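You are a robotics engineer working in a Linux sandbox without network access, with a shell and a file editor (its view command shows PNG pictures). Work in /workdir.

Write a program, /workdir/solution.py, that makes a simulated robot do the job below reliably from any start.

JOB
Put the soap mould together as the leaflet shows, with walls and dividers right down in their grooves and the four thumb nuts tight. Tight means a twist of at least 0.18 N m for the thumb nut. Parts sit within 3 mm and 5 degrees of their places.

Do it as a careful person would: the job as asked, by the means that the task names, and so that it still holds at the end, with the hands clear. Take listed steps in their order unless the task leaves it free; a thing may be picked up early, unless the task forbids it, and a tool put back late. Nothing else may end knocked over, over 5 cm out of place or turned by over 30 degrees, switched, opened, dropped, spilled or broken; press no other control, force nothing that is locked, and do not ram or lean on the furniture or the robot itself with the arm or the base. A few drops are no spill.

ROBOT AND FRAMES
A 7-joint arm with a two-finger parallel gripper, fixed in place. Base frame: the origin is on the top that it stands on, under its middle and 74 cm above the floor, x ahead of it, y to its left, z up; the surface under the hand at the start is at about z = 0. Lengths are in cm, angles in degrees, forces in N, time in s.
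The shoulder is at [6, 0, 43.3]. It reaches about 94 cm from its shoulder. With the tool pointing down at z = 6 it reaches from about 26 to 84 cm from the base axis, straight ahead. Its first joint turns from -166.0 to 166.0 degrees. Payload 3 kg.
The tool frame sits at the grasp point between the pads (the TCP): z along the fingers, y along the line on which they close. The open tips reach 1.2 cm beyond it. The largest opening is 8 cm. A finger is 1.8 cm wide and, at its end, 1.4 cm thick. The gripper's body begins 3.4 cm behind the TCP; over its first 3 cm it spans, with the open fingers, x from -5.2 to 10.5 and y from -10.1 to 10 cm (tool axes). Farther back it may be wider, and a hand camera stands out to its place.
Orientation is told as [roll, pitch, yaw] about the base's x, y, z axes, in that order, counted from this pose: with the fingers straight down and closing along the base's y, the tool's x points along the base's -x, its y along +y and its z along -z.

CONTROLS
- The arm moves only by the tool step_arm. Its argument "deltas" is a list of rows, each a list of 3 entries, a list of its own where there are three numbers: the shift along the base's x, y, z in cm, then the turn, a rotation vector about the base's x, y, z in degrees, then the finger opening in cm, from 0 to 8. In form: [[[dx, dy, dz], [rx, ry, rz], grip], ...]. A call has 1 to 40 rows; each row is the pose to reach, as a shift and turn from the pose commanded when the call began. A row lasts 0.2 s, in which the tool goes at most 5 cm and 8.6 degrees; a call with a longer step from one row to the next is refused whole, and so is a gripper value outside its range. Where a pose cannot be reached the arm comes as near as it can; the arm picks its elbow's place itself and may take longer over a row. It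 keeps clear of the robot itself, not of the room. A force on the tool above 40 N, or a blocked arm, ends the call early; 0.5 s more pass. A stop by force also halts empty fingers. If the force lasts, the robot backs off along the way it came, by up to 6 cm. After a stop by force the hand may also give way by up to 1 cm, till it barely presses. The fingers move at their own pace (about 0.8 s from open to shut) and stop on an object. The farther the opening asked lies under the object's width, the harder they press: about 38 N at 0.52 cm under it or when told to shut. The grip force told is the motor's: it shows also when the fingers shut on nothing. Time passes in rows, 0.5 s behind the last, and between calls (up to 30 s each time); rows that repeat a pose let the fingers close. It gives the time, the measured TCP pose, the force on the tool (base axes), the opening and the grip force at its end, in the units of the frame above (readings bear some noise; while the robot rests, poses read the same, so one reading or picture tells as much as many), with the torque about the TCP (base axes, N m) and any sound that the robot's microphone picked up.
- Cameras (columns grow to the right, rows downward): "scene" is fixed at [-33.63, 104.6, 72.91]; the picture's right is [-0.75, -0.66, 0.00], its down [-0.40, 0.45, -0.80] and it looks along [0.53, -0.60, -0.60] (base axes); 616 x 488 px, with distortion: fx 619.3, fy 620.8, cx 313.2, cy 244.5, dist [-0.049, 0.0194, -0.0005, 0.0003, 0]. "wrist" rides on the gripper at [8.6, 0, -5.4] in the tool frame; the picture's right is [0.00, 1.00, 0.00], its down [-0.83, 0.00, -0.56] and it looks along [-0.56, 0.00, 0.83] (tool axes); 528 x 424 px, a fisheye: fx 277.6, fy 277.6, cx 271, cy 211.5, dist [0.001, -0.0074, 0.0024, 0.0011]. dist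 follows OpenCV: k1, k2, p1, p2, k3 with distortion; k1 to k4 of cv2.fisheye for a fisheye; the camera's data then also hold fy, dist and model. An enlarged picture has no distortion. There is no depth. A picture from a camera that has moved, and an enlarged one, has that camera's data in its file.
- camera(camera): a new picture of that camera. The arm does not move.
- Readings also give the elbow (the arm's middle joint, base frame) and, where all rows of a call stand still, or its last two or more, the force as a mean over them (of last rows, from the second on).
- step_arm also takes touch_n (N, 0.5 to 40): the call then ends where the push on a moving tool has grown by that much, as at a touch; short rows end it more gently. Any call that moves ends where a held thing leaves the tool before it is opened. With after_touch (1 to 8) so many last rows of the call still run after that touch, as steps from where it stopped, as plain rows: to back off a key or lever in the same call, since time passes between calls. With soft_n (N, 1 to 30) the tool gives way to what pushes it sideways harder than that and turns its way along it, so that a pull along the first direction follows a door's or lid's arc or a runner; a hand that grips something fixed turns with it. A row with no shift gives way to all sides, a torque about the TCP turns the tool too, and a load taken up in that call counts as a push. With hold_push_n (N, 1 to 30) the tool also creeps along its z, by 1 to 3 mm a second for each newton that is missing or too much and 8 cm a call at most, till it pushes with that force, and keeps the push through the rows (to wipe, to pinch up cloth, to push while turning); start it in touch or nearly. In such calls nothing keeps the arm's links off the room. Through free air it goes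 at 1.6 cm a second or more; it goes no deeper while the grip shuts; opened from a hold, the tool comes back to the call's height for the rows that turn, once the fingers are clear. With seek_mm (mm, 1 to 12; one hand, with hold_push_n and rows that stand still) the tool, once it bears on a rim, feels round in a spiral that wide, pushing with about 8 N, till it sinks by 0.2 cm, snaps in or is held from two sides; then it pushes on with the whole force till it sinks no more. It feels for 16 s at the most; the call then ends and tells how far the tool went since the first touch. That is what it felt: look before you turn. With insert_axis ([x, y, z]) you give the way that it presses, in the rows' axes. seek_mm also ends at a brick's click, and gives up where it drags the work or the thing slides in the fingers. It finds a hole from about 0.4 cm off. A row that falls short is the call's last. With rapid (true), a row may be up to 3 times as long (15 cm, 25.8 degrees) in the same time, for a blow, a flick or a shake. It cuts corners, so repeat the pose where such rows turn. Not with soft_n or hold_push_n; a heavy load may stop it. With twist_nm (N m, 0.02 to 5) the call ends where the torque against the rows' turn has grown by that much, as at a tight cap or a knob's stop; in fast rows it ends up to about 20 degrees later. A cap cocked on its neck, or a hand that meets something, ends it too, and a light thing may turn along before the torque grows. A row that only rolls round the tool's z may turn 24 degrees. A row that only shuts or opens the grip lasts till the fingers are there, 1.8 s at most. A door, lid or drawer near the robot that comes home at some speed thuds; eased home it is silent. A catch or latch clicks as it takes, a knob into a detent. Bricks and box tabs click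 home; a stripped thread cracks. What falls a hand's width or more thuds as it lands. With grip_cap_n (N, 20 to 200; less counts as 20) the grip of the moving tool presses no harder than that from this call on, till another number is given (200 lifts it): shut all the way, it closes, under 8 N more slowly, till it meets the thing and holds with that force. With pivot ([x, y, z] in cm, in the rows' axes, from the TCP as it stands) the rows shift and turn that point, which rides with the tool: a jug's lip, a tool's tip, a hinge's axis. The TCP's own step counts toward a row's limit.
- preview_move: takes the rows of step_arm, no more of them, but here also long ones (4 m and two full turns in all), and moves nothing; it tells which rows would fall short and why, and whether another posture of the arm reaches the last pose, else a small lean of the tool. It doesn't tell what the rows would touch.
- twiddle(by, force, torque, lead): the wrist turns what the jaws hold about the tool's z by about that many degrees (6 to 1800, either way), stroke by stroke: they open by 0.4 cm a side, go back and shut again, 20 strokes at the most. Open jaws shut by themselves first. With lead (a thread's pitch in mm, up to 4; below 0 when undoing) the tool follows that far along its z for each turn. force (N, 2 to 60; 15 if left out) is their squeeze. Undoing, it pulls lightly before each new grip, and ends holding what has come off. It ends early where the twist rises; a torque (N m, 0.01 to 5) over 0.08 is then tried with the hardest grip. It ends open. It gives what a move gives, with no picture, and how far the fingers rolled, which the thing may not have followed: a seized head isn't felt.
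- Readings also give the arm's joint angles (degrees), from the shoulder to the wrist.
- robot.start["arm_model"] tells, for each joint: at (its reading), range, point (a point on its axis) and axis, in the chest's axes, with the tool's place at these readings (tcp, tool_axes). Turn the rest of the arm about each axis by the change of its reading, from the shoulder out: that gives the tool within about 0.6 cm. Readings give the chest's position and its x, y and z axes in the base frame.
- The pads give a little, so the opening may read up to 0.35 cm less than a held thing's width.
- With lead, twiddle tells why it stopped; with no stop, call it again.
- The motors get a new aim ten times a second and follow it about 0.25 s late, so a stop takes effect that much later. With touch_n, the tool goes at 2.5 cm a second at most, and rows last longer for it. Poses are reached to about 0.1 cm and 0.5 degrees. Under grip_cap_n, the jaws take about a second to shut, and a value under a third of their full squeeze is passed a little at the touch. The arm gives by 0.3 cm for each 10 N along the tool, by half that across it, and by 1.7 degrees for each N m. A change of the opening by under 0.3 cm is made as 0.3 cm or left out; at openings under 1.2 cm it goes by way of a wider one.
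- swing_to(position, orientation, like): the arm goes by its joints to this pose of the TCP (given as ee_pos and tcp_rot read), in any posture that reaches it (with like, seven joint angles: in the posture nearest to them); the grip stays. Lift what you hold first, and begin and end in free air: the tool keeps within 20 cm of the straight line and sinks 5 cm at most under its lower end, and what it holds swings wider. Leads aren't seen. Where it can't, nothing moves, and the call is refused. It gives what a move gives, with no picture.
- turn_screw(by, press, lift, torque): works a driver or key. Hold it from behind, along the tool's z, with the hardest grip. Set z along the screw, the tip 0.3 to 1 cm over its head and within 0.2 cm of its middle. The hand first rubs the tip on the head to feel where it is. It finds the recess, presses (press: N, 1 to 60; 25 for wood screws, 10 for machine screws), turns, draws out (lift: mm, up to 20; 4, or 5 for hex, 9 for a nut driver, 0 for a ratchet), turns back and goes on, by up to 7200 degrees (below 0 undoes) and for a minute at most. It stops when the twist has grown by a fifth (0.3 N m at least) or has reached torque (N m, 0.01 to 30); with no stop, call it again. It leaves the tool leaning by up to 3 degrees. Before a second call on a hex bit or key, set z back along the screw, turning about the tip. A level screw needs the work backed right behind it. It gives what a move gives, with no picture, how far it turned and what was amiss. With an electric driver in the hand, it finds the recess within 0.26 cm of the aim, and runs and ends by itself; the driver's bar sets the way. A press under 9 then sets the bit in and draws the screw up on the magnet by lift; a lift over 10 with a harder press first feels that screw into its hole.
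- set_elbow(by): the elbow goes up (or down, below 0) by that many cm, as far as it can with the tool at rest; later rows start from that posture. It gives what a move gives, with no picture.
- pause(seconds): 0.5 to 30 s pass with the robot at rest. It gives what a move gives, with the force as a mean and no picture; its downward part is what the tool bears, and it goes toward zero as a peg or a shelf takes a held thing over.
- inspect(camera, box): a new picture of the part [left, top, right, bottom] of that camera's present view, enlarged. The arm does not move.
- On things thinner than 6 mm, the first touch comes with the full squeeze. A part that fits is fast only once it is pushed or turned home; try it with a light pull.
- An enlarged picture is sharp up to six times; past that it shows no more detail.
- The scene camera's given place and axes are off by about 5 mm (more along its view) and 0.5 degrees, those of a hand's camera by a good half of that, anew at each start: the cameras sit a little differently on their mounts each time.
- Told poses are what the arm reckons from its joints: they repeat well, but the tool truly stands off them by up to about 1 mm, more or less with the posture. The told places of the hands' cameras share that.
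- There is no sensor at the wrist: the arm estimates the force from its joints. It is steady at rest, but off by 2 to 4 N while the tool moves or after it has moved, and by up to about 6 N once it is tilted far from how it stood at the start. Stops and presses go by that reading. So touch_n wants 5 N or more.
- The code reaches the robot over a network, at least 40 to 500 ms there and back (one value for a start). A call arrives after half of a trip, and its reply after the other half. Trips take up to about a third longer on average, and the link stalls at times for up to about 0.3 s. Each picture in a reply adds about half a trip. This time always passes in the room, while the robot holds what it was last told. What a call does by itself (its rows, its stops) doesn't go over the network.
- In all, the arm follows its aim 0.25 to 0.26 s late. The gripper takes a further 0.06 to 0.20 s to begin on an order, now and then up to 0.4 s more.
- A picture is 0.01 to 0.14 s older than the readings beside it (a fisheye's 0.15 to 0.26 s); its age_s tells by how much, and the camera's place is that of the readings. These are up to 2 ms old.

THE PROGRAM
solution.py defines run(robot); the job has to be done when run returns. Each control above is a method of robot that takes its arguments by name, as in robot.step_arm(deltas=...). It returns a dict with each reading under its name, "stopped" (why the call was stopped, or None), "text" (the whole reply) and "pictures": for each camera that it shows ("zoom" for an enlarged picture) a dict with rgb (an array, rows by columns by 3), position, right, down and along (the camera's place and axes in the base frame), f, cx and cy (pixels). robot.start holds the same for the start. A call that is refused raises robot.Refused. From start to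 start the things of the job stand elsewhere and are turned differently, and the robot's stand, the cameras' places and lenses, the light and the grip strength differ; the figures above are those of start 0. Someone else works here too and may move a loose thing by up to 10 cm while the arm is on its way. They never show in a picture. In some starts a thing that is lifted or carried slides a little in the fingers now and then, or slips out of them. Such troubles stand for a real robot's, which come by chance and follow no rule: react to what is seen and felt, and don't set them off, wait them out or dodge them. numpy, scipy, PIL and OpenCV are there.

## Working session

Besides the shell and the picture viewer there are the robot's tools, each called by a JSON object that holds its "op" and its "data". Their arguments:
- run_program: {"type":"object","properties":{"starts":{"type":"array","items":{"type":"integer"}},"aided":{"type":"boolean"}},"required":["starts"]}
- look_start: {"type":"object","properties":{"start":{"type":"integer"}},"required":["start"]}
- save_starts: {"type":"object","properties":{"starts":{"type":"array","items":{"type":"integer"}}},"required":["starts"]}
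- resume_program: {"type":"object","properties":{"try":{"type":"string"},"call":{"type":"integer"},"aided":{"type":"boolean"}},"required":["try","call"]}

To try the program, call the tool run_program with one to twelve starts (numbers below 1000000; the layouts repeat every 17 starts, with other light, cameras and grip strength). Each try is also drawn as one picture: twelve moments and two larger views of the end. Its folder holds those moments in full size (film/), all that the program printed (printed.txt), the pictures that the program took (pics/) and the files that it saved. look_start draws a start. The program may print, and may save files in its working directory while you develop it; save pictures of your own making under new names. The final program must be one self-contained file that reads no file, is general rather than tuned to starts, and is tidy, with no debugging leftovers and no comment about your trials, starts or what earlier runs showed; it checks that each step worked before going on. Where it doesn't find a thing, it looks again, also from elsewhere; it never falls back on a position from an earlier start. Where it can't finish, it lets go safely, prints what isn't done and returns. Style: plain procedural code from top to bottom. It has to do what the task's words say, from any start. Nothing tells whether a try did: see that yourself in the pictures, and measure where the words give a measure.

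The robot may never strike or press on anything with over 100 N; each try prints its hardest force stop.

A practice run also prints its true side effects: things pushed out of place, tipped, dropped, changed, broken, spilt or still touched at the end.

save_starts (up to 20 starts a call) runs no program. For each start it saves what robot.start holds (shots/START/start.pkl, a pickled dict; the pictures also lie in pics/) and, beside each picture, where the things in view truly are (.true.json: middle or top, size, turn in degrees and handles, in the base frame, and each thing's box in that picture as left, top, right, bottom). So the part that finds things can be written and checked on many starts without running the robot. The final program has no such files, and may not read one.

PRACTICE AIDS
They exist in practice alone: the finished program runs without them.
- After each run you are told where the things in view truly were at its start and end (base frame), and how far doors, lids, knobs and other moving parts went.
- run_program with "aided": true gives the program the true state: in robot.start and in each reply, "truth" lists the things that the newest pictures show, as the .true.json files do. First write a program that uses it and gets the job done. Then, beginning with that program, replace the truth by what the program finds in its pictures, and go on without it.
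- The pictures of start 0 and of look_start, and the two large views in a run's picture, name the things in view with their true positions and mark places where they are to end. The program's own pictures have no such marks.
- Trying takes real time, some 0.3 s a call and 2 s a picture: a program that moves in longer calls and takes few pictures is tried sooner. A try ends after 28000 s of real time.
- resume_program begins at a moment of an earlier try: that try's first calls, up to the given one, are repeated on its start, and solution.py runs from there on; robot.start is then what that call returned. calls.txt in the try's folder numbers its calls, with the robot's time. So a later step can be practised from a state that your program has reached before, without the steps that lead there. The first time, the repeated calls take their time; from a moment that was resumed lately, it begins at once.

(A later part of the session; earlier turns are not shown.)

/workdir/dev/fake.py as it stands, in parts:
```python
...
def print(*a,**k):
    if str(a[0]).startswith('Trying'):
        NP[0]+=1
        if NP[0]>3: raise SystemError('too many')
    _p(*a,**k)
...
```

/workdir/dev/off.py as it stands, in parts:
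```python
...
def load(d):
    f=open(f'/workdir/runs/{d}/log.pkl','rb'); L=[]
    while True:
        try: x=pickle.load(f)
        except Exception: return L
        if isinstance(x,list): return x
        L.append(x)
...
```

{"op": "run_program", "data": {"starts": [95,96,97,98,99,100,101,102,103,104,105,108], "aided": false}}

```text
start 95: the program ran to its end; ended at 1506 s after 559 calls; force stops 0; side effects: none; picture: runs/039_start95/film.png
truly, at the start (base frame, cm): side wall middle [33.5, 55.0, 3.5], turned -180.0 degrees; end wall middle [34.5, 61.0, 3.5], turned -180.0 degrees; clamp bar middle [34.0, 75.3, 1.8], turned -106.0 degrees; side wall middle [33.5, 17.0, 3.5], turned 0.0 degrees; end wall middle [34.5, 11.0, 3.5], turned 0.0 degrees; clamp bar middle [33.2, -6.5, 1.5], turned -16.0 degrees; long divider middle [34.5, 66.5, 3.4], turned 0.0 degrees; short divider middle [34.5, 5.5, 3.4], turned 0.0 degrees; thumb nut middle [11.0, 44.9, 1.2], turned 6.0 degrees; thumb nut middle [15.9, 37.1, 2.4], turned -89.0 degrees; thumb nut middle [10.6, 34.3, 1.2], turned -113.0 degrees; thumb nut middle [13.7, 28.4, 1.2], turned 89.0 degrees; mould base middle [34.5, 36.0, 5.4], turned -90.0 degrees; mould work board middle [31.5, 36.0, 1.2], turned -90.0 degrees; soap mould leaflet middle [58.5, 36.0, 13.3], turned -90.0 degrees
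truly, at the end (base frame, cm): side wall middle [27.7, 36.0, 5.4], turned -90.0 degrees; end wall middle [34.6, 45.6, 5.5], turned 180.0 degrees; clamp bar middle [34.5, 47.3, 8.3], turned 90.0 degrees; side wall middle [41.3, 36.0, 5.4], turned 90.0 degrees; end wall middle [34.5, 26.4, 5.5], turned 0.0 degrees; clamp bar middle [34.5, 24.8, 8.3], turned -90.0 degrees; long divider middle [34.5, 36.0, 5.4], turned 90.0 degrees; short divider middle [34.5, 36.0, 5.4], turned 0.0 degrees; thumb nut middle [41.3, 24.8, 10.1], turned -97.0 degrees; thumb nut middle [27.7, 24.8, 10.1], turned 31.0 degrees; thumb nut middle [27.8, 47.2, 10.1], turned 173.0 degrees; thumb nut middle [41.4, 47.2, 10.1], turned -164.0 degrees; mould base middle [34.5, 36.0, 5.4], turned -90.0 degrees; mould work board middle [31.5, 36.0, 1.2], turned -90.0 degrees; soap mould leaflet middle [58.5, 36.0, 13.3], turned -90.0 degrees
The mould is put together.

start 96: the program ran to its end; ended at 1404 s after 512 calls; force stops 0; side effects: none; picture: runs/039_start96/film.png
truly, at the start (base frame, cm): side wall middle [33.5, 55.0, 3.5], turned -180.0 degrees; end wall middle [34.5, 61.0, 3.5], turned -180.0 degrees; clamp bar middle [28.0, 76.2, 1.8], turned -134.0 degrees; side wall middle [33.5, 17.0, 3.5], turned 0.0 degrees; end wall middle [34.5, 11.0, 3.5], turned 0.0 degrees; clamp bar middle [37.3, -9.3, 1.3], turned -35.0 degrees; long divider middle [34.5, 66.5, 3.4], turned 0.0 degrees; short divider middle [34.5, 5.5, 3.4], turned 0.0 degrees; thumb nut middle [16.1, 53.2, 2.4], turned 93.0 degrees; thumb nut middle [17.2, 40.1, 2.4], turned -33.0 degrees; thumb nut middle [12.1, 27.9, 1.2], turned 139.0 degrees; thumb nut middle [19.0, 25.5, 2.4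], turned -90.0 degrees; mould work board middle [31.5, 36.0, 1.2], turned -90.0 degrees; mould base middle [34.5, 36.0, 5.4], turned -90.0 degrees
truly, at the end (base frame, cm): side wall middle [27.8, 36.0, 5.4], turned -90.0 degrees; end wall middle [34.7, 45.7, 5.4], turned 180.0 degrees; clamp bar middle [34.6, 47.2, 8.3], turned 90.0 degrees; side wall middle [41.5, 36.0, 5.4], turned 90.0 degrees; end wall middle [34.7, 26.4, 5.5], turned 0.0 degrees; clamp bar middle [34.6, 24.8, 8.3], turned -90.0 degrees; long divider middle [34.7, 36.0, 5.4], turned 90.0 degrees; short divider middle [34.6, 36.0, 5.4], turned 0.0 degrees; thumb nut middle [41.4, 24.8, 10.1], turned -8.0 degrees; thumb nut middle [27.8, 24.8, 10.1], turned 101.0 degrees; thumb nut middle [27.8, 47.2, 10.1], turned 66.0 degrees; thumb nut middle [41.4, 47.2, 10.1], turned -135.0 degrees; mould base middle [34.6, 36.0, 5.4], turned -90.0 degrees; mould work board middle [31.5, 36.0, 1.2], turned -90.0 degrees; soap mould leaflet middle [59.0, 33.8, 13.3], turned -91.0 degrees
The mould is put together.

start 97: the program ran to its end; ended at 1999 s after 702 calls; force stops 1, the hardest at 40 N; side effects: none; picture: runs/039_start97/film.png
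truly, at the start (base frame, cm): side wall middle [33.5, 55.0, 3.5], turned -180.0 degrees; end wall middle [34.5, 61.0, 3.5], turned -180.0 degrees; clamp bar middle [36.5, 72.5, 1.8], turned -90.0 degrees; side wall middle [33.5, 17.0, 3.5], turned 0.0 degrees; end wall middle [34.5, 11.0, 3.5], turned 0.0 degrees; clamp bar middle [39.6, -8.3, 1.3], turned -123.0 degrees; long divider middle [34.5, 66.5, 3.4], turned 0.0 degrees; short divider middle [34.5, 5.5, 3.4], turned 0.0 degrees; thumb nut middle [13.0, 45.7, 1.2], turned 55.0 degrees; thumb nut middle [9.4, 41.3, 1.2], turned 87.0 degrees; thumb nut middle [9.8, 28.9, 1.2], turned -127.0 degrees; thumb nut middle [15.4, 27.3, 2.4], turned 104.0 degrees; mould base middle [34.5, 36.0, 5.4], turned -90.0 degrees; mould work board middle [31.5, 36.0, 1.2], turned -90.0 degrees
truly, at the end (base frame, cm): side wall middle [27.7, 36.0, 5.4], turned -90.0 degrees; end wall middle [34.7, 45.5, 5.4], turned 180.0 degrees; clamp bar middle [34.5, 47.2, 8.3], turned -91.0 degrees; side wall middle [41.4, 36.0, 5.4], turned 90.0 degrees; end wall middle [34.6, 26.3, 5.4], turned 0.0 degrees; clamp bar middle [34.5, 24.9, 8.3], turned 90.0 degrees; long divider middle [34.6, 35.9, 5.4], turned 90.0 degrees; short divider middle [34.6, 35.9, 5.4], turned 0.0 degrees; thumb nut middle [27.7, 47.2, 10.1], turned -95.0 degrees; thumb nut middle [41.3, 24.8, 10.1], turned -23.0 degrees; thumb nut middle [27.7, 24.8, 10.1], turned 140.0 degrees; thumb nut middle [41.3, 47.2, 10.1], turned 46.0 degrees; mould base middle [34.5, 36.0, 5.4], turned -90.0 degrees; mould work board middle [31.5, 36.0, 1.2], turned -90.0 degrees; soap mould leaflet middle [59.3, 34.9, 13.3], turned -90.0 degrees
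Trying again: the side wall cannot be brought to its place in this hold.
Trying again: the clamp bar cannot be brought to its place in this hold.
Trying again: the clamp bar has slipped out of the fingers.
The mould is put together.

start 98: the program ran to its end; ended at 991 s after 427 calls; force stops 0; side effects: none; picture: runs/039_start98/film.png
truly, at the start (base frame, cm): side wall middle [33.5, 55.0, 3.5], turned 180.0 degrees; end wall middle [34.5, 61.0, 3.5], turned 180.0 degrees; clamp bar middle [37.0, 76.8, 1.6], turned 109.0 degrees; side wall middle [33.5, 17.0, 3.5], turned 0.0 degrees; end wall middle [34.5, 11.0, 3.5], turned 0.0 degrees; clamp bar middle [35.2, -6.4, 1.5], turned 10.0 degrees; long divider middle [34.5, 66.5, 3.4], turned 0.0 degrees; short divider middle [34.5, 5.5, 3.4], turned 0.0 degrees; thumb nut middle [17.9, 44.0, 2.4], turned -117.0 degrees; thumb nut middle [19.0, 39.5, 2.4], turned -90.0 degrees; thumb nut middle [13.8, 33.9, 1.2], turned -38.0 degrees; thumb nut middle [15.7, 26.8, 2.4], turned -150.0 degrees; soap mould leaflet middle [58.5, 36.0, 13.3], turned -90.0 degrees; mould base middle [34.5, 36.0, 5.4], turned -90.0 degrees; mould work board middle [31.5, 36.0, 1.2], turned -90.0 degrees
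truly, at the end (base frame, cm): side wall middle [27.7, 35.9, 5.5], turned -90.0 degrees; end wall middle [34.6, 45.5, 5.5], turned 180.0 degrees; clamp bar middle [34.9, 84.8, 0.6], turned 100.0 degrees; side wall middle [41.4, 35.9, 5.5], turned 90.0 degrees; end wall middle [34.5, 26.3, 5.5], turned 0.0 degrees; clamp bar middle [34.4, 24.7, 8.3], turned -90.0 degrees; long divider middle [34.6, 35.9, 5.4], turned 90.0 degrees; short divider middle [34.6, 35.9, 5.4], turned 0.0 degrees; thumb nut middle [17.9, 44.0, 2.4], turned -117.0 degrees; thumb nut middle [19.0, 39.5, 2.4], turned -90.0 degrees; thumb nut middle [13.8, 33.9, 1.2], turned -39.0 degrees; thumb nut middle [15.7, 26.8, 2.4], turned -150.0 degrees; mould base middle [34.5, 36.0, 5.4], turned -90.0 degrees; mould work board middle [31.5, 36.0, 1.2], turned -90.0 degrees; soap mould leaflet middle [58.5, 36.0, 13.3], turned -90.0 degrees
Trying again: the clamp bar is not where it was.
Trying again: the clamp bar cannot be reached.
Trying again: the clamp bar cannot be reached.
Trying again: the clamp bar cannot be reached.
Trying again: the clamp bar cannot be reached.
Trying again: the clamp bar cannot be reached.
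Trying again: the clamp bar cannot be reached.
Trying again: the clamp bar cannot be reached.
Trying again: the clamp bar cannot be reached.
Trying again: the clamp bar cannot be reached.
Trying again: the clamp bar cannot be reached.
Trying again: the clamp bar cannot be reached.
Trying again: the clamp bar cannot be reached.
Trying again: the clamp bar cannot be reached.
Trying again: the clamp bar cannot be reached.
Trying again: the clamp bar cannot be reached.
Trying again: the clamp bar cannot be reached.
Trying again: the clamp bar cannot be reached.
Trying again: the clamp bar cannot be reached.
Trying again: the clamp bar cannot be reached.
Trying again: the clamp bar cannot be reached.
Trying again: the clamp bar cannot be reached.
Trying again: the clamp bar cannot be reached.
Trying again: the clamp bar cannot be reached.
Trying again: the clamp bar cannot be reached.
Not finished: a clamp bar could not be fitted. Still to do: fit 1 x clamp bar, fit 4 x thumb nut, tighten the thumb nuts.

start 99: the program ran to its end; ended at 1525 s after 552 calls; force stops 0; side effects: none; picture: runs/039_start99/film.png
truly, at the start (base frame, cm): side wall middle [33.5, 55.0, 3.5], turned -180.0 degrees; end wall middle [34.5, 61.0, 3.5], turned -180.0 degrees; clamp bar middle [34.3, 75.8, 1.8], turned -46.0 degrees; side wall middle [33.5, 17.0, 3.5], turned 0.0 degrees; end wall middle [34.5, 11.0, 3.5], turned 0.0 degrees; clamp bar middle [34.3, -3.8, 1.8], turned 44.0 degrees; long divider middle [34.5, 66.5, 3.4], turned 0.0 degrees; short divider middle [34.5, 5.5, 3.4], turned 0.0 degrees; thumb nut middle [9.4, 52.6, 1.2], turned -61.0 degrees; thumb nut middle [14.0, 39.3, 1.2], turned 145.0 degrees; thumb nut middle [13.9, 29.9,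 1.2], turned -170.0 degrees; thumb nut middle [17.1, 23.2, 2.4], turned -59.0 degrees; soap mould leaflet middle [58.5, 36.0, 13.3], turned -90.0 degrees; mould base middle [34.5, 36.0, 5.4], turned -90.0 degrees; mould work board middle [31.5, 36.0, 1.2], turned -90.0 degrees
truly, at the end (base frame, cm): side wall middle [27.5, 35.8, 5.4], turned -90.0 degrees; end wall middle [34.3, 45.4, 5.4], turned 180.0 degrees; clamp bar middle [34.3, 47.0, 8.3], turned -90.0 degrees; side wall middle [41.2, 35.7, 5.4], turned 90.0 degrees; end wall middle [34.3, 26.1, 5.4], turned 0.0 degrees; clamp bar middle [34.3, 24.5, 8.3], turned -90.0 degrees; long divider middle [34.3, 35.7, 5.4], turned 90.0 degrees; short divider middle [34.3, 35.7, 5.4], turned 0.0 degrees; thumb nut middle [41.1, 24.6, 10.1], turned -2.0 degrees; thumb nut middle [27.6, 47.0, 10.1], turned -41.0 degrees; thumb nut middle [27.5, 24.6, 10.1], turned 97.0 degrees; thumb nut middle [41.2, 47.0, 10.1], turned 76.0 degrees; mould base middle [34.4, 35.8, 5.4], turned -90.0 degrees; mould work board middle [31.3, 35.8, 1.2], turned -90.0 degrees; soap mould leaflet middle [58.5, 36.0, 13.3], turned -90.0 degrees
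The mould is put together.

start 100: the program ran to its end; ended at 1685 s after 662 calls; force stops 0; side effects: none; picture: runs/039_start100/film.png
truly, at the start (base frame, cm): side wall middle [33.5, 60.0, 3.5], turned 180.0 degrees; end wall middle [34.5, 66.0, 3.5], turned 180.0 degrees; clamp bar middle [28.9, 78.8, 1.8], turned -119.0 degrees; side wall middle [33.5, 22.0, 3.5], turned 0.0 degrees; end wall middle [34.5, 16.0, 3.5], turned 0.0 degrees; clamp bar middle [32.7, -4.4, 1.2], turned -53.0 degrees; long divider middle [34.5, 71.5, 3.4], turned 0.0 degrees; short divider middle [34.5, 10.5, 3.4], turned 0.0 degrees; thumb nut middle [9.5, 51.3, 1.2], turned 61.0 degrees; thumb nut middle [13.6, 45.1, 1.2], turned 117.0 degrees; thumb nut middle [17.5, 37.0, 2.4], turned -98.0 degrees; thumb nut middle [19.0, 30.5, 2.4], turned -90.0 degrees; mould work board middle [31.5, 41.0, 1.2], turned -90.0 degrees; mould base middle [34.5, 41.0, 5.4], turned -90.0 degrees
truly, at the end (base frame, cm): side wall middle [27.7, 41.1, 5.4], turned -90.0 degrees; end wall middle [34.6, 50.7, 5.5], turned -180.0 degrees; clamp bar middle [34.5, 52.3, 8.3], turned 90.0 degrees; side wall middle [41.4, 41.0, 5.4], turned 90.0 degrees; end wall middle [34.6, 31.5, 5.5], turned 0.0 degrees; clamp bar middle [34.5, 29.8, 8.3], turned -90.0 degrees; long divider middle [34.6, 41.1, 5.4], turned 90.0 degrees; short divider middle [34.6, 41.1, 5.4], turned 0.0 degrees; thumb nut middle [41.3, 29.8, 10.1], turned -38.0 degrees; thumb nut middle [27.7, 29.8, 10.1], turned 78.0 degrees; thumb nut middle [41.3, 52.2, 10.1], turned 114.0 degrees; thumb nut middle [27.7, 52.2, 10.1], turned 81.0 degrees; mould base middle [34.5, 41.0, 5.4], turned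 -90.0 degrees; mould work board middle [31.5, 41.0, 1.2], turned -90.0 degrees; soap mould leaflet middle [58.9, 41.1, 13.3], turned -89.0 degrees
The mould is put together.

start 101: the program ran to its end; ended at 2201 s after 1005 calls; force stops 3, the hardest at 40 N; side effects: none; picture: runs/039_start101/film.png
truly, at the start (base frame, cm): side wall middle [33.5, 60.0, 3.5], turned -180.0 degrees; end wall middle [34.5, 66.0, 3.5], turned -180.0 degrees; clamp bar middle [27.6, 79.5, 1.8], turned -92.0 degrees; side wall middle [33.5, 22.0, 3.5], turned 0.0 degrees; end wall middle [34.5, 16.0, 3.5], turned 0.0 degrees; clamp bar middle [32.0, 1.6, 1.8], turned 60.0 degrees; long divider middle [34.5, 71.5, 3.4], turned 0.0 degrees; short divider middle [34.5, 10.5, 3.4], turned 0.0 degrees; thumb nut middle [11.6, 53.2, 1.2], turned 92.0 degrees; thumb nut middle [11.6, 47.7, 1.2], turned -103.0 degrees; thumb nut middle [9.0, 33.8, 1.2], turned 97.0 degrees; thumb nut middle [11.6, 26.8, 1.2], turned 164.0 degrees; mould work board middle [31.5, 41.0, 1.2], turned -90.0 degrees
truly, at the end (base frame, cm): side wall middle [29.7, 46.1, 5.9], turned -92.0 degrees; end wall middle [36.9, 55.5, 6.2], turned 178.0 degrees; clamp bar middle [36.8, 57.0, 9.1], turned -92.0 degrees; side wall middle [43.2, 45.6, 5.9], turned 88.0 degrees; end wall middle [36.1, 36.2, 5.6], turned -2.0 degrees; clamp bar middle [36.0, 34.5, 8.4], turned -92.0 degrees; long divider middle [36.5, 45.8, 5.9], turned 88.0 degrees; short divider middle [36.5, 45.9, 5.9], turned -2.0 degrees; thumb nut middle [29.2, 34.7, 10.2], turned -147.0 degrees; thumb nut middle [42.8, 34.2, 10.2], turned 23.0 degrees; thumb nut middle [30.0, 57.1, 10.9], turned 26.0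 degrees; thumb nut middle [19.3, 46.0, 2.4], turned -105.0 degrees; mould base middle [36.4, 45.8, 5.9], turned -92.0 degrees; mould work board middle [33.4, 42.3, 1.2], turned -91.0 degrees; soap mould leaflet middle [59.5, 39.8, 13.3], turned -91.0 degrees
Trying again: the thumb nut is not where it was.
Trying again: the thumb nut has slipped out of the fingers.
Trying again: the thumb nut does not take the thread.
Trying again: the thumb nut does not take the thread.
Trying again: the thumb nut does not take the thread.
Trying again: the thumb nut does not take the thread.
Trying again: the thumb nut does not take the thread.
Trying again: the thumb nut does not take the thread.
Trying again: the thumb nut does not take the thread.
Trying again: the thumb nut does not take the thread.
Not finished: a thumb nut could not be fitted. Still to do: fit 1 x thumb nut, tighten the thumb nuts.

start 102: the program ran to its end; ended at 1459 s after 539 calls; force stops 0; side effects: none; picture: runs/039_start102/film.png
truly, at the start (base frame, cm): side wall middle [33.5, 60.0, 3.5], turned -180.0 degrees; end wall middle [34.5, 66.0, 3.5], turned -180.0 degrees; clamp bar middle [29.3, 78.0, 1.8], turned -69.0 degrees; side wall middle [33.5, 22.0, 3.5], turned 0.0 degrees; end wall middle [34.5, 16.0, 3.5], turned 0.0 degrees; clamp bar middle [39.0, -2.8, 1.4], turned 19.0 degrees; long divider middle [34.5, 71.5, 3.4], turned 0.0 degrees; short divider middle [34.5, 10.5, 3.4], turned 0.0 degrees; thumb nut middle [12.9, 56.8, 1.2], turned -50.0 degrees; thumb nut middle [9.7, 42.3, 1.2], turned -34.0 degrees; thumb nut middle [10.3, 35.1, 1.2], turned -129.0 degrees; thumb nut middle [9.7, 30.0, 1.2], turned -67.0 degrees; mould work board middle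 [31.5, 41.0, 1.2], turned -90.0 degrees; mould base middle [34.5, 41.0, 5.4], turned -90.0 degrees
truly, at the end (base frame, cm): side wall middle [27.7, 41.1, 5.4], turned -90.0 degrees; end wall middle [34.5, 50.7, 5.4], turned 180.0 degrees; clamp bar middle [34.4, 52.3, 8.3], turned -90.0 degrees; side wall middle [41.2, 41.1, 5.4], turned 90.0 degrees; end wall middle [34.5, 31.5, 5.5], turned 0.0 degrees; clamp bar middle [34.4, 29.8, 8.3], turned -90.0 degrees; long divider middle [34.4, 41.1, 5.4], turned 90.0 degrees; short divider middle [34.4, 41.1, 5.4], turned 0.0 degrees; thumb nut middle [41.2, 52.2, 10.1], turned 134.0 degrees; thumb nut middle [27.6, 29.8, 10.1], turned -122.0 degrees; thumb nut middle [41.2, 29.8, 10.1], turned 127.0 degrees; thumb nut middle [27.6, 52.2, 10.1], turned -154.0 degrees; mould base middle [34.4, 41.0, 5.4], turned -90.0 degrees; mould work board middle [31.4, 41.1, 1.2], turned -90.0 degrees; soap mould leaflet middle [59.2, 39.8, 13.3], turned -90.0 degrees
Trying again: the side wall has slipped out of the fingers.
Trying again: the clamp bar is not where it was.
The mould is put together.

start 103: the program ran to its end; ended at 1487 s after 524 calls; force stops 0; side effects: none; picture: runs/039_start103/film.png
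truly, at the start (base frame, cm): side wall middle [33.5, 50.0, 3.5], turned 180.0 degrees; end wall middle [34.5, 56.0, 3.5], turned 180.0 degrees; clamp bar middle [37.1, 69.4, 1.8], turned 69.0 degrees; side wall middle [33.5, 12.0, 3.5], turned 0.0 degrees; end wall middle [34.5, 6.0, 3.5], turned 0.0 degrees; clamp bar middle [27.5, -8.2, 1.8], turned -46.0 degrees; long divider middle [34.5, 61.5, 3.4], turned 0.0 degrees; short divider middle [34.5, 0.5, 3.4], turned 0.0 degrees; thumb nut middle [13.7, 46.7, 1.2], turned -172.0 degrees; thumb nut middle [10.7, 33.6, 1.2], turned 2.0 degrees; thumb nut middle [14.0, 28.1, 1.2], turned -1.0 degrees; thumb nut middle [9.9, 22.3, 1.2], turned -178.0 degrees; soap mould leaflet middle [58.5, 31.0, 13.3], turned -90.0 degrees; mould base middle [34.5, 31.0, 5.4], turned -90.0 degrees; mould work board middle [31.5, 31.0, 1.2], turned -90.0 degrees
truly, at the end (base frame, cm): side wall middle [27.5, 30.8, 5.4], turned -90.0 degrees; end wall middle [34.3, 40.4, 5.5], turned 180.0 degrees; clamp bar middle [34.3, 42.0, 8.3], turned -90.0 degrees; side wall middle [41.1, 30.8, 5.4], turned 90.0 degrees; end wall middle [34.3, 21.1, 5.4], turned 0.0 degrees; clamp bar middle [34.3, 19.6, 8.3], turned -90.0 degrees; long divider middle [34.2, 30.7, 5.4], turned 90.0 degrees; short divider middle [34.2, 30.8, 5.4], turned 0.0 degrees; thumb nut middle [41.2, 42.1, 10.1], turned 97.0 degrees; thumb nut middle [41.1, 19.7, 10.1], turned -107.0 degrees; thumb nut middle [27.6, 42.1, 10.1], turned -72.0 degrees; thumb nut middle [27.5, 19.7, 10.1], turned -113.0 degrees; mould base middle [34.3, 30.9, 5.4], turned -90.0 degrees; mould work board middle [31.4, 30.9, 1.2], turned -90.0 degrees; soap mould leaflet middle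 [58.5, 31.0, 13.3], turned -90.0 degrees
Trying again: the fingers did not get the thumb nut.
The mould is put together.

start 104: the program ran to its end; ended at 1465 s after 530 calls; force stops 0; side effects: none; picture: runs/039_start104/film.png
truly, at the start (base frame, cm): side wall middle [33.5, 60.0, 3.5], turned 180.0 degrees; end wall middle [34.5, 66.0, 3.5], turned 180.0 degrees; clamp bar middle [29.0, 76.2, 1.8], turned -95.0 degrees; side wall middle [33.5, 22.0, 3.5], turned 0.0 degrees; end wall middle [34.5, 16.0, 3.5], turned 0.0 degrees; clamp bar middle [37.7, -4.5, 0.6], turned -93.0 degrees; long divider middle [34.5, 71.5, 3.4], turned 0.0 degrees; short divider middle [34.5, 10.5, 3.4], turned 0.0 degrees; thumb nut middle [16.9, 48.4, 2.4], turned 0.0 degrees; thumb nut middle [11.6, 46.7, 1.2], turned -133.0 degrees; thumb nut middle [13.8, 39.8, 1.2], turned 68.0 degrees; thumb nut middle [11.1, 27.4, 1.2], turned 51.0 degrees; mould base middle [34.5, 41.0, 5.4], turned -90.0 degrees; mould work board middle [31.5, 41.0, 1.2], turned -90.0 degrees; soap mould leaflet middle [59.3, 44.0, 13.3], turned -89.0 degrees
truly, at the end (base frame, cm): side wall middle [27.6, 41.1, 5.4], turned -90.0 degrees; end wall middle [34.4, 50.6, 5.4], turned -180.0 degrees; clamp bar middle [34.5, 52.2, 8.3], turned -90.0 degrees; side wall middle [41.4, 41.0, 5.4], turned 90.0 degrees; end wall middle [34.5, 31.4, 5.5], turned 0.0 degrees; clamp bar middle [34.5, 29.8, 8.3], turned 90.0 degrees; long divider middle [34.4, 41.0, 5.4], turned 90.0 degrees; short divider middle [34.5, 41.0, 5.4], turned 0.0 degrees; thumb nut middle [27.7, 52.2, 10.1], turned 152.0 degrees; thumb nut middle [41.3, 29.8, 10.1], turned -6.0 degrees;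 thumb nut middle [27.7, 29.8, 10.1], turned -121.0 degrees; thumb nut middle [41.3, 52.2, 10.1], turned -35.0 degrees; mould base middle [34.5, 41.0, 5.4], turned -90.0 degrees; mould work board middle [31.5, 41.0, 1.2], turned -90.0 degrees; soap mould leaflet middle [59.3, 44.0, 13.3], turned -89.0 degrees
Trying again: the thumb nut is not where it was.
The mould is put together.

start 105: the program ran to its end; ended at 1590 s after 538 calls; force stops 0; side effects: none; picture: runs/039_start105/film.png
truly, at the start (base frame, cm): side wall middle [33.5, 55.0, 3.5], turned 180.0 degrees; end wall middle [34.5, 61.0, 3.5], turned 180.0 degrees; clamp bar middle [31.8, 76.4, 1.7], turned -71.0 degrees; side wall middle [33.5, 17.0, 3.5], turned 0.0 degrees; end wall middle [34.5, 11.0, 3.5], turned 0.0 degrees; clamp bar middle [39.8, -1.4, 1.8], turned -91.0 degrees; long divider middle [34.5, 66.5, 3.4], turned 0.0 degrees; short divider middle [34.5, 5.5, 3.4], turned 0.0 degrees; thumb nut middle [19.0, 43.7, 2.4], turned -21.0 degrees; thumb nut middle [19.0, 39.5, 2.4], turned -90.0 degrees; thumb nut middle [18.1, 34.0, 2.4], turned 160.0 degrees; thumb nut middle [11.4, 32.2, 1.2], turned -139.0 degrees; mould work board middle [31.5, 36.0, 1.2], turned -90.0 degrees; mould base middle [34.5, 36.0, 5.4], turned -90.0 degrees
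truly, at the end (base frame, cm): side wall middle [27.7, 35.9, 5.4], turned -90.0 degrees; end wall middle [34.5, 45.5, 5.4], turned 180.0 degrees; clamp bar middle [34.6, 47.2, 8.3], turned -90.0 degrees; side wall middle [41.4, 35.9, 5.4], turned 90.0 degrees; end wall middle [34.6, 26.3, 5.4], turned 0.0 degrees; clamp bar middle [34.5, 24.8, 8.3], turned 90.0 degrees; long divider middle [34.5, 35.9, 5.4], turned 90.0 degrees; short divider middle [34.4, 35.9, 5.4], turned 0.0 degrees; thumb nut middle [41.4, 47.2, 10.1], turned 133.0 degrees; thumb nut middle [27.8, 47.2, 10.1], turned -3.0 degrees; thumb nut middle [27.8, 24.8, 10.1], turned -63.0 degrees; thumb nut middle [41.4, 24.8, 10.1], turned 118.0 degrees; mould base middle [34.6, 36.0, 5.4], turned -90.0 degrees; mould work board middle [31.5, 36.0, 1.2], turned -90.0 degrees; soap mould leaflet middle [58.5, 36.0, 13.3], turned -90.0 degrees
Trying again: the fingers met something on the way to the thumb nut.
The mould is put together.

start 108: the program ran to its end; ended at 1450 s after 538 calls; force stops 0; side effects: none; picture: runs/039_start108/film.png
truly, at the start (base frame, cm): side wall middle [20.0, 33.5, 3.5], turned -90.0 degrees; end wall middle [14.0, 34.5, 3.5], turned -90.0 degrees; clamp bar middle [0.2, 40.2, 1.8], turned 28.0 degrees; side wall middle [58.0, 33.5, 3.5], turned 90.0 degrees; end wall middle [64.0, 34.5, 3.5], turned 90.0 degrees; clamp bar middle [82.0, 33.0, 1.5], turned -65.0 degrees; long divider middle [8.5, 34.5, 3.4], turned 90.0 degrees; short divider middle [69.5, 34.5, 3.4], turned 90.0 degrees; thumb nut middle [31.8, 10.4, 1.2], turned -114.0 degrees; thumb nut middle [34.8, 16.1, 2.4], turned -14.0 degrees; thumb nut middle [42.4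, 15.2, 2.4], turned 111.0 degrees; thumb nut middle [46.9, 13.2, 1.3], turned 1.0 degrees; mould work board middle [39.0, 31.5, 1.2], turned 0.0 degrees; mould base middle [39.0, 34.5, 5.4], turned 0.0 degrees
truly, at the end (base frame, cm): side wall middle [39.1, 27.7, 5.4], turned 0.0 degrees; end wall middle [29.5, 34.5, 5.4], turned -90.0 degrees; clamp bar middle [27.9, 34.5, 8.3], turned 0.0 degrees; side wall middle [39.1, 41.3, 5.4], turned -180.0 degrees; end wall middle [48.7, 34.4, 5.4], turned 90.0 degrees; clamp bar middle [50.3, 34.4, 8.3], turned 0.0 degrees; long divider middle [39.1, 34.5, 5.4], turned 0.0 degrees; short divider middle [39.1, 34.5, 5.4], turned 90.0 degrees; thumb nut middle [50.2, 41.2, 10.1], turned 62.0 degrees; thumb nut middle [27.8, 27.6, 10.1], turned 137.0 degrees; thumb nut middle [50.2, 27.6, 10.1], turned -86.0 degrees; thumb nut middle [27.8, 41.2, 10.1], turned 13.0 degrees; mould base middle [39.0, 34.4, 5.4], turned 0.0 degrees; mould work board middle [39.0, 31.5, 1.2], turned 0.0 degrees; soap mould leaflet middle [39.0, 58.5, 13.3], turned 0.0 degrees
The mould is put together.
```

```bash
cd /workdir; awk '{print $1,$2,$4,$5,$6,$7,$8}' runs/039_start101/calls.txt | grep -n -E "twiddle|inspect|stop" | cut -d: -f2 | tr '\n' ';' | cut -c1-1500; echo; ls runs/039_start101/film
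```

```text
321 496.0 inspect    ;325 504.3 inspect    ;335 517.8 inspect    ;339 522.5 inspect    ;343 527.7 inspect    ;364 624.5 twiddle    ;365 685.9 twiddle    ;366 709.7 twiddle    ;371 715.0 inspect    ;375 719.5 inspect    ;379 724.3 inspect    ;400 820.5 twiddle    ;401 882.7 twiddle    ;402 907.1 twiddle    ;407 911.5 inspect    ;411 916.0 inspect    ;415 923.4 inspect    ;432 941.9 inspect    ;436 946.5 inspect    ;440 951.8 inspect    ;461 1049.5 twiddle    ;462 1111.9 twiddle    ;463 1136.4 twiddle    ;468 1142.1 inspect    ;472 1149.9 inspect    ;479 1158.5 inspect    ;483 1166.1 inspect    ;506 1206.6 inspect    ;510 1211.4 inspect    ;514 1216.8 inspect    ;581 1365.2 inspect    ;585 1373.3 inspect    ;589 1379.9 inspect    ;644 1492.9 inspect    ;648 1501.1 inspect    ;652 1507.9 inspect    ;706 1613.2 inspect    ;710 1621.4 inspect    ;714 1628.2 inspect    ;766 1731.3 inspect    ;770 1739.4 inspect    ;774 1746.2 inspect    ;826 1848.0 inspect    ;830 1856.2 inspect    ;834 1863.0 inspect    ;887 1966.3 inspect    ;891 1974.4 inspect    ;895 1981.0 inspect    ;948 2085.7 inspect    ;952 2093.9 inspect    ;956 2100.7 inspect    ;

00_0s.png
01_70s.png
02_108s.png
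03_175s.png
04_271s.png
05_418s.png
06_624s.png
07_979s.png
08_1239s.png
09_1531s.png
10_1791s.png
11_2201s.png
```

View /workdir/runs/039_start101/film.png

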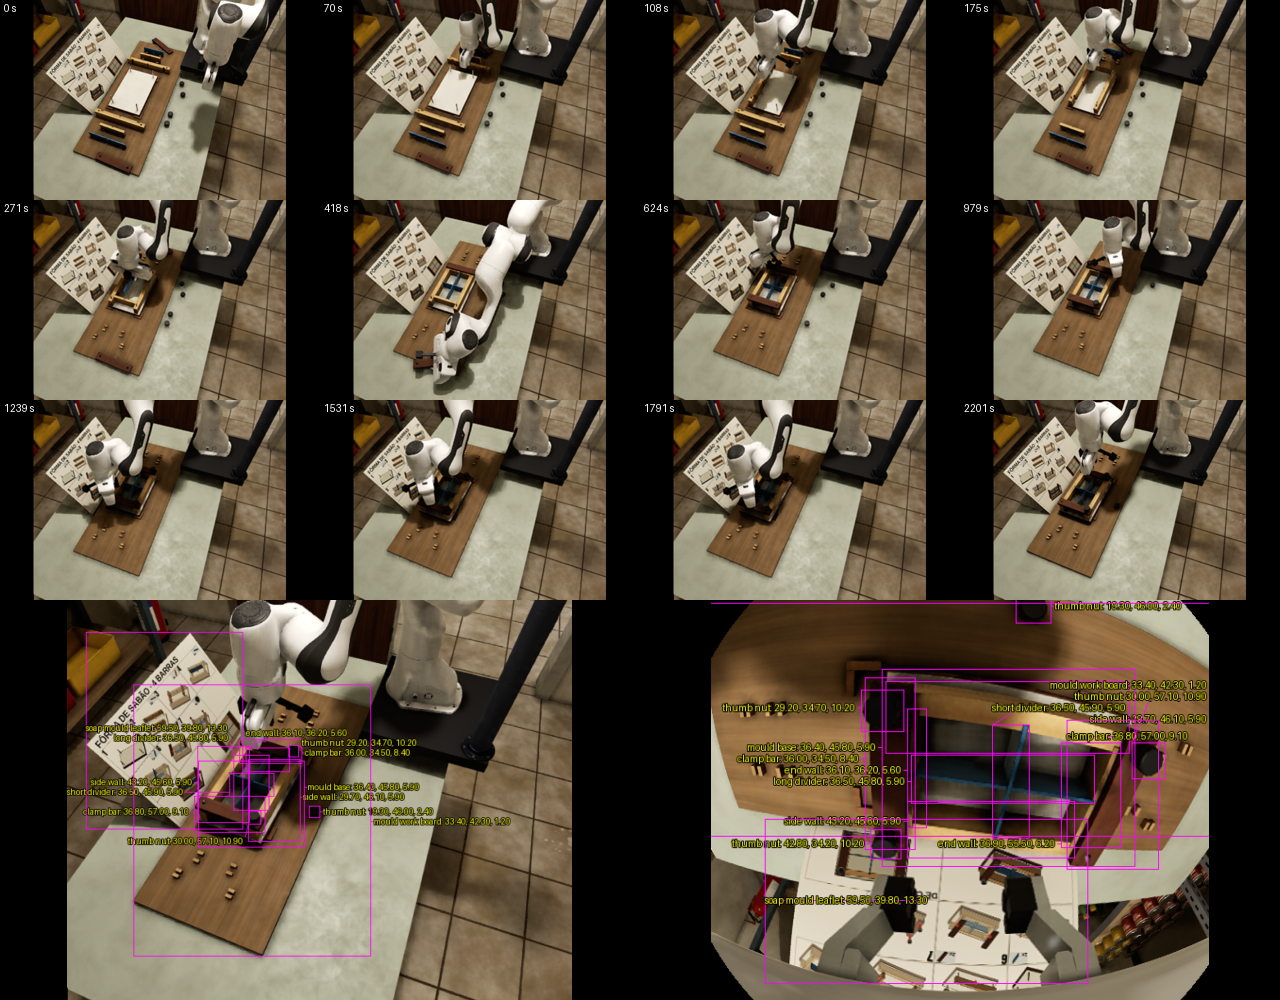

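```bash
cd /workdir; sed -n '461,530p' runs/039_start101/calls.txt | awk '{printf "%s %s %s; ",$1,$2,$4}'; echo; python3 - <<'E'
import cv2,glob,numpy as np,json
P='/workdir/runs/039_start101/'
calls=[l.split() for l in open(P+'calls.txt')]; pc=[c for c in calls if c[3] in('camera','inspect')]
fs=sorted(glob.glob(P+'pics/*.png'))[2:]; print(len(fs),len(pc))
ims=[]
for f,c in zip(fs,pc):
    if 435<=int(c[0])<=520 and ('zoom' not in f or int(c[0]) in (440,514)):
        j=json.load(open(f[:-4]+'.json'))
        im=cv2.resize(cv2.imread(f),(352,283)); im=(255*(im/255.)**.6).astype(np.uint8)
        cv2.putText(im,f'{c[0]} {c[1]}s '+' '.join(f'{x:.0f}' for x in j['position']),(4,18),0,.55,(0,255,255),2); ims.append(im)
while len(ims)%5: ims.append(np.zeros_like(ims[0]))
cv2.imwrite('/workdir/dev/o.png',np.vstack([np.hstack(ims[i:i+5]) for i in range(0,len(ims),5)]))
E
```

```text
461 1049.5 twiddle; 462 1111.9 twiddle; 463 1136.4 twiddle; 464 1138.0 step_arm; 465 1140.8 swing_to; 466 1141.9 pause; 467 1142.0 camera; 468 1142.1 inspect; 469 1148.7 swing_to; 470 1149.7 pause; 471 1149.8 camera; 472 1149.9 inspect; 473 1153.7 step_arm; 474 1154.7 pause; 475 1154.8 camera; 476 1157.1 step_arm; 477 1158.1 pause; 478 1158.2 camera; 479 1158.5 inspect; 480 1164.9 swing_to; 481 1165.9 pause; 482 1166.0 camera; 483 1166.1 inspect; 484 1169.3 step_arm; 485 1175.5 swing_to; 486 1177.0 step_arm; 487 1178.1 pause; 488 1178.2 camera; 489 1180.8 step_arm; 490 1182.0 step_arm; 491 1183.1 pause; 492 1183.2 camera; 493 1184.4 step_arm; 494 1185.5 step_arm; 495 1187.7 step_arm; 496 1192.8 swing_to; 497 1194.3 step_arm; 498 1198.7 step_arm; 499 1199.6 step_arm; 500 1200.6 step_arm; 501 1201.8 step_arm; 502 1204.0 step_arm; 503 1205.4 swing_to; 504 1206.4 pause; 505 1206.5 camera; 506 1206.6 inspect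; 507 1210.1 swing_to; 508 1211.2 pause; 509 1211.3 camera; 510 1211.4 inspect; 511 1215.6 swing_to; 512 1216.6 pause; 513 1216.7 camera; 514 1216.8 inspect; 515 1218.4 step_arm; 516 1222.5 swing_to; 517 1224.0 step_arm; 518 1225.1 pause; 519 1225.2 camera; 520 1228.1 step_arm; 521 1229.1 step_arm; 522 1230.1 pause; 523 1230.2 camera; 524 1231.4 step_arm; 525 1232.6 step_arm; 526 1234.8 step_arm; 527 1237.3 swing_to; 528 1239.4 step_arm; 529 1243.0 step_arm; 530 1248.2 step_arm; 
185 185
```

View /workdir/dev/o.png

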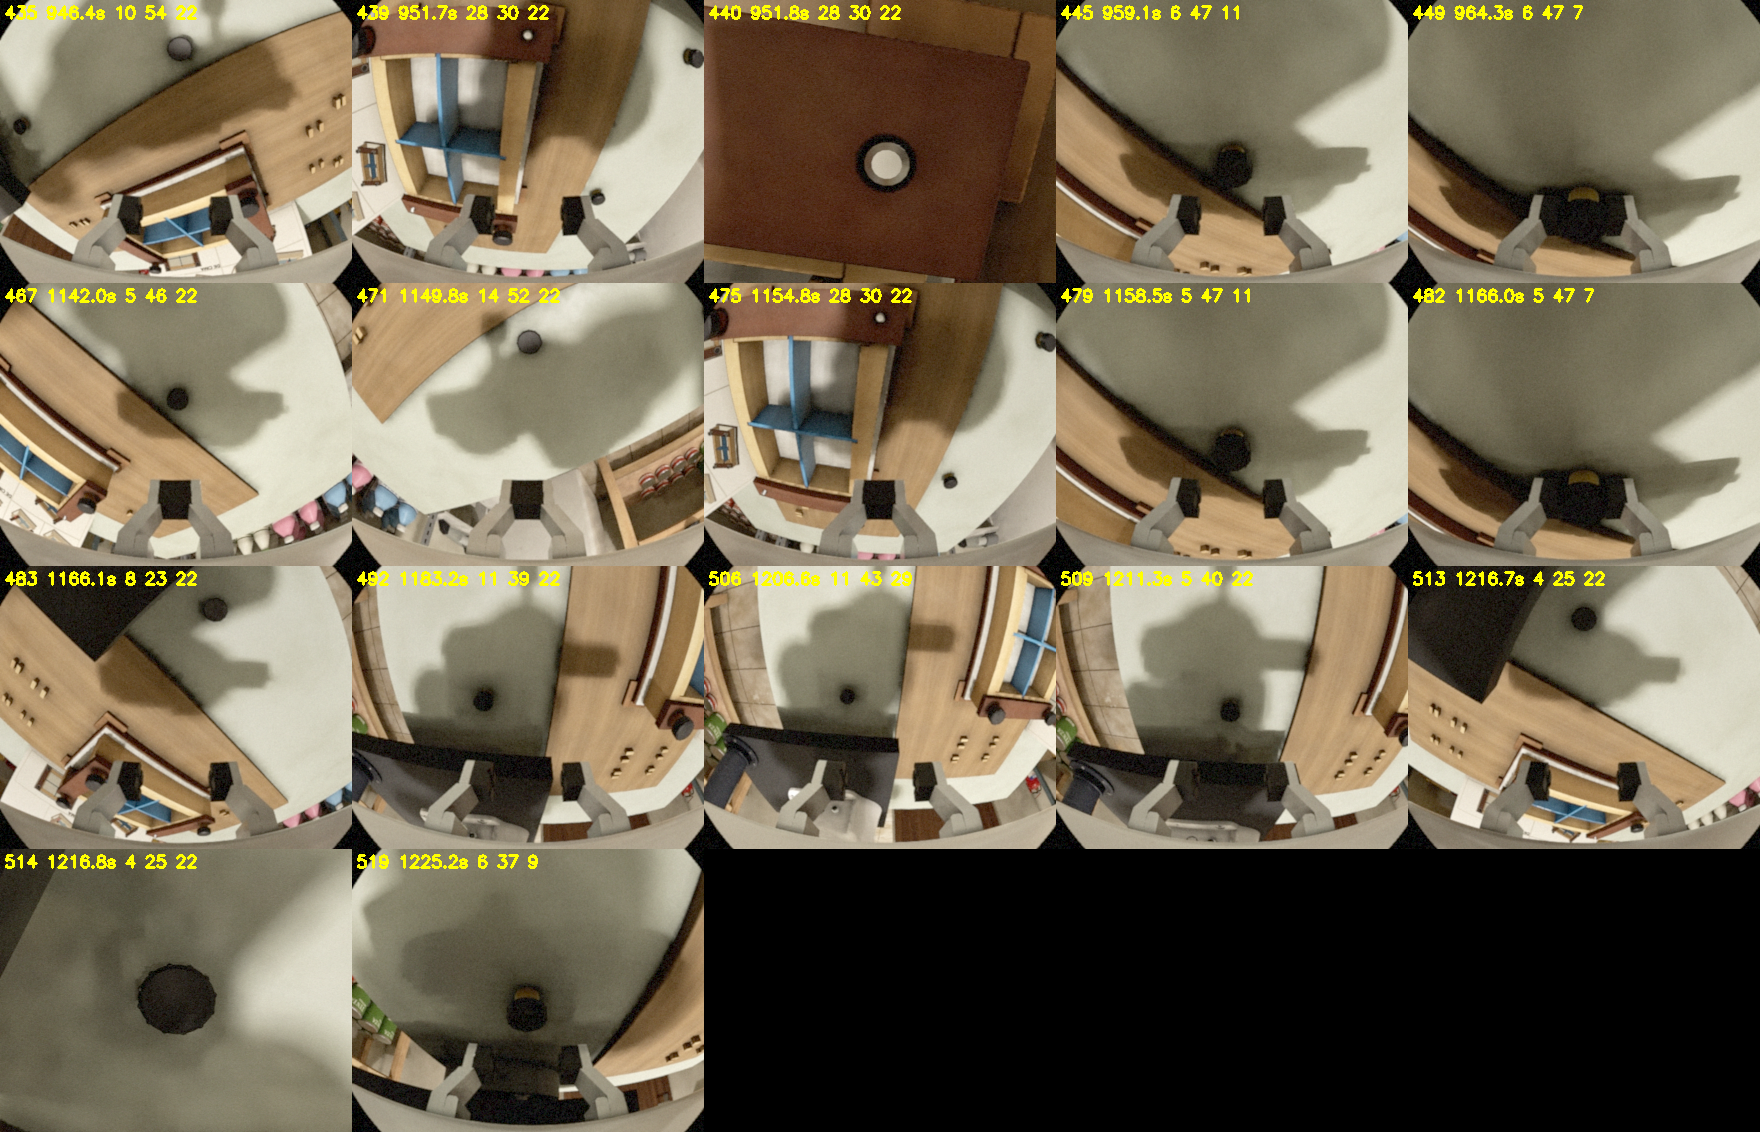

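```bash
cd /workdir; cat > dev/strip.py <<'E'
import cv2,glob,numpy as np,json,sys
P=f'/workdir/runs/{sys.argv[1]}/'; a,b=int(sys.argv[2]),int(sys.argv[3]); zs=[int(x) for x in sys.argv[4:]]
calls=[l.split() for l in open(P+'calls.txt')]; pc=[c for c in calls if c[3] in('camera','inspect')]
fs=sorted(glob.glob(P+'pics/*.png'),key=lambda f:int(f.split('/')[-1].split('_')[0]))[2:]
ims=[]
for f,c in zip(fs,pc):
    if a<=int(c[0])<=b and ('zoom' not in f or int(c[0]) in zs):
        j=json.load(open(f[:-4]+'.json'))
        im=cv2.resize(cv2.imread(f),(352,283)); im=(255*(im/255.)**.6).astype(np.uint8)
        cv2.putText(im,f'{c[0]} {c[1]}s '+' '.join(f'{x:.0f}' for x in j['position']),(4,18),0,.55,(0,255,255),2); ims.append(im)
while len(ims)%5: ims.append(np.zeros_like(ims[0]))
cv2.imwrite('/workdir/dev/o.png',np.vstack([np.hstack(ims[i:i+5]) for i in range(0,len(ims),5)]))
E
python3 dev/strip.py 039_start101 460 590 479 514
```

```text
(no output)
```

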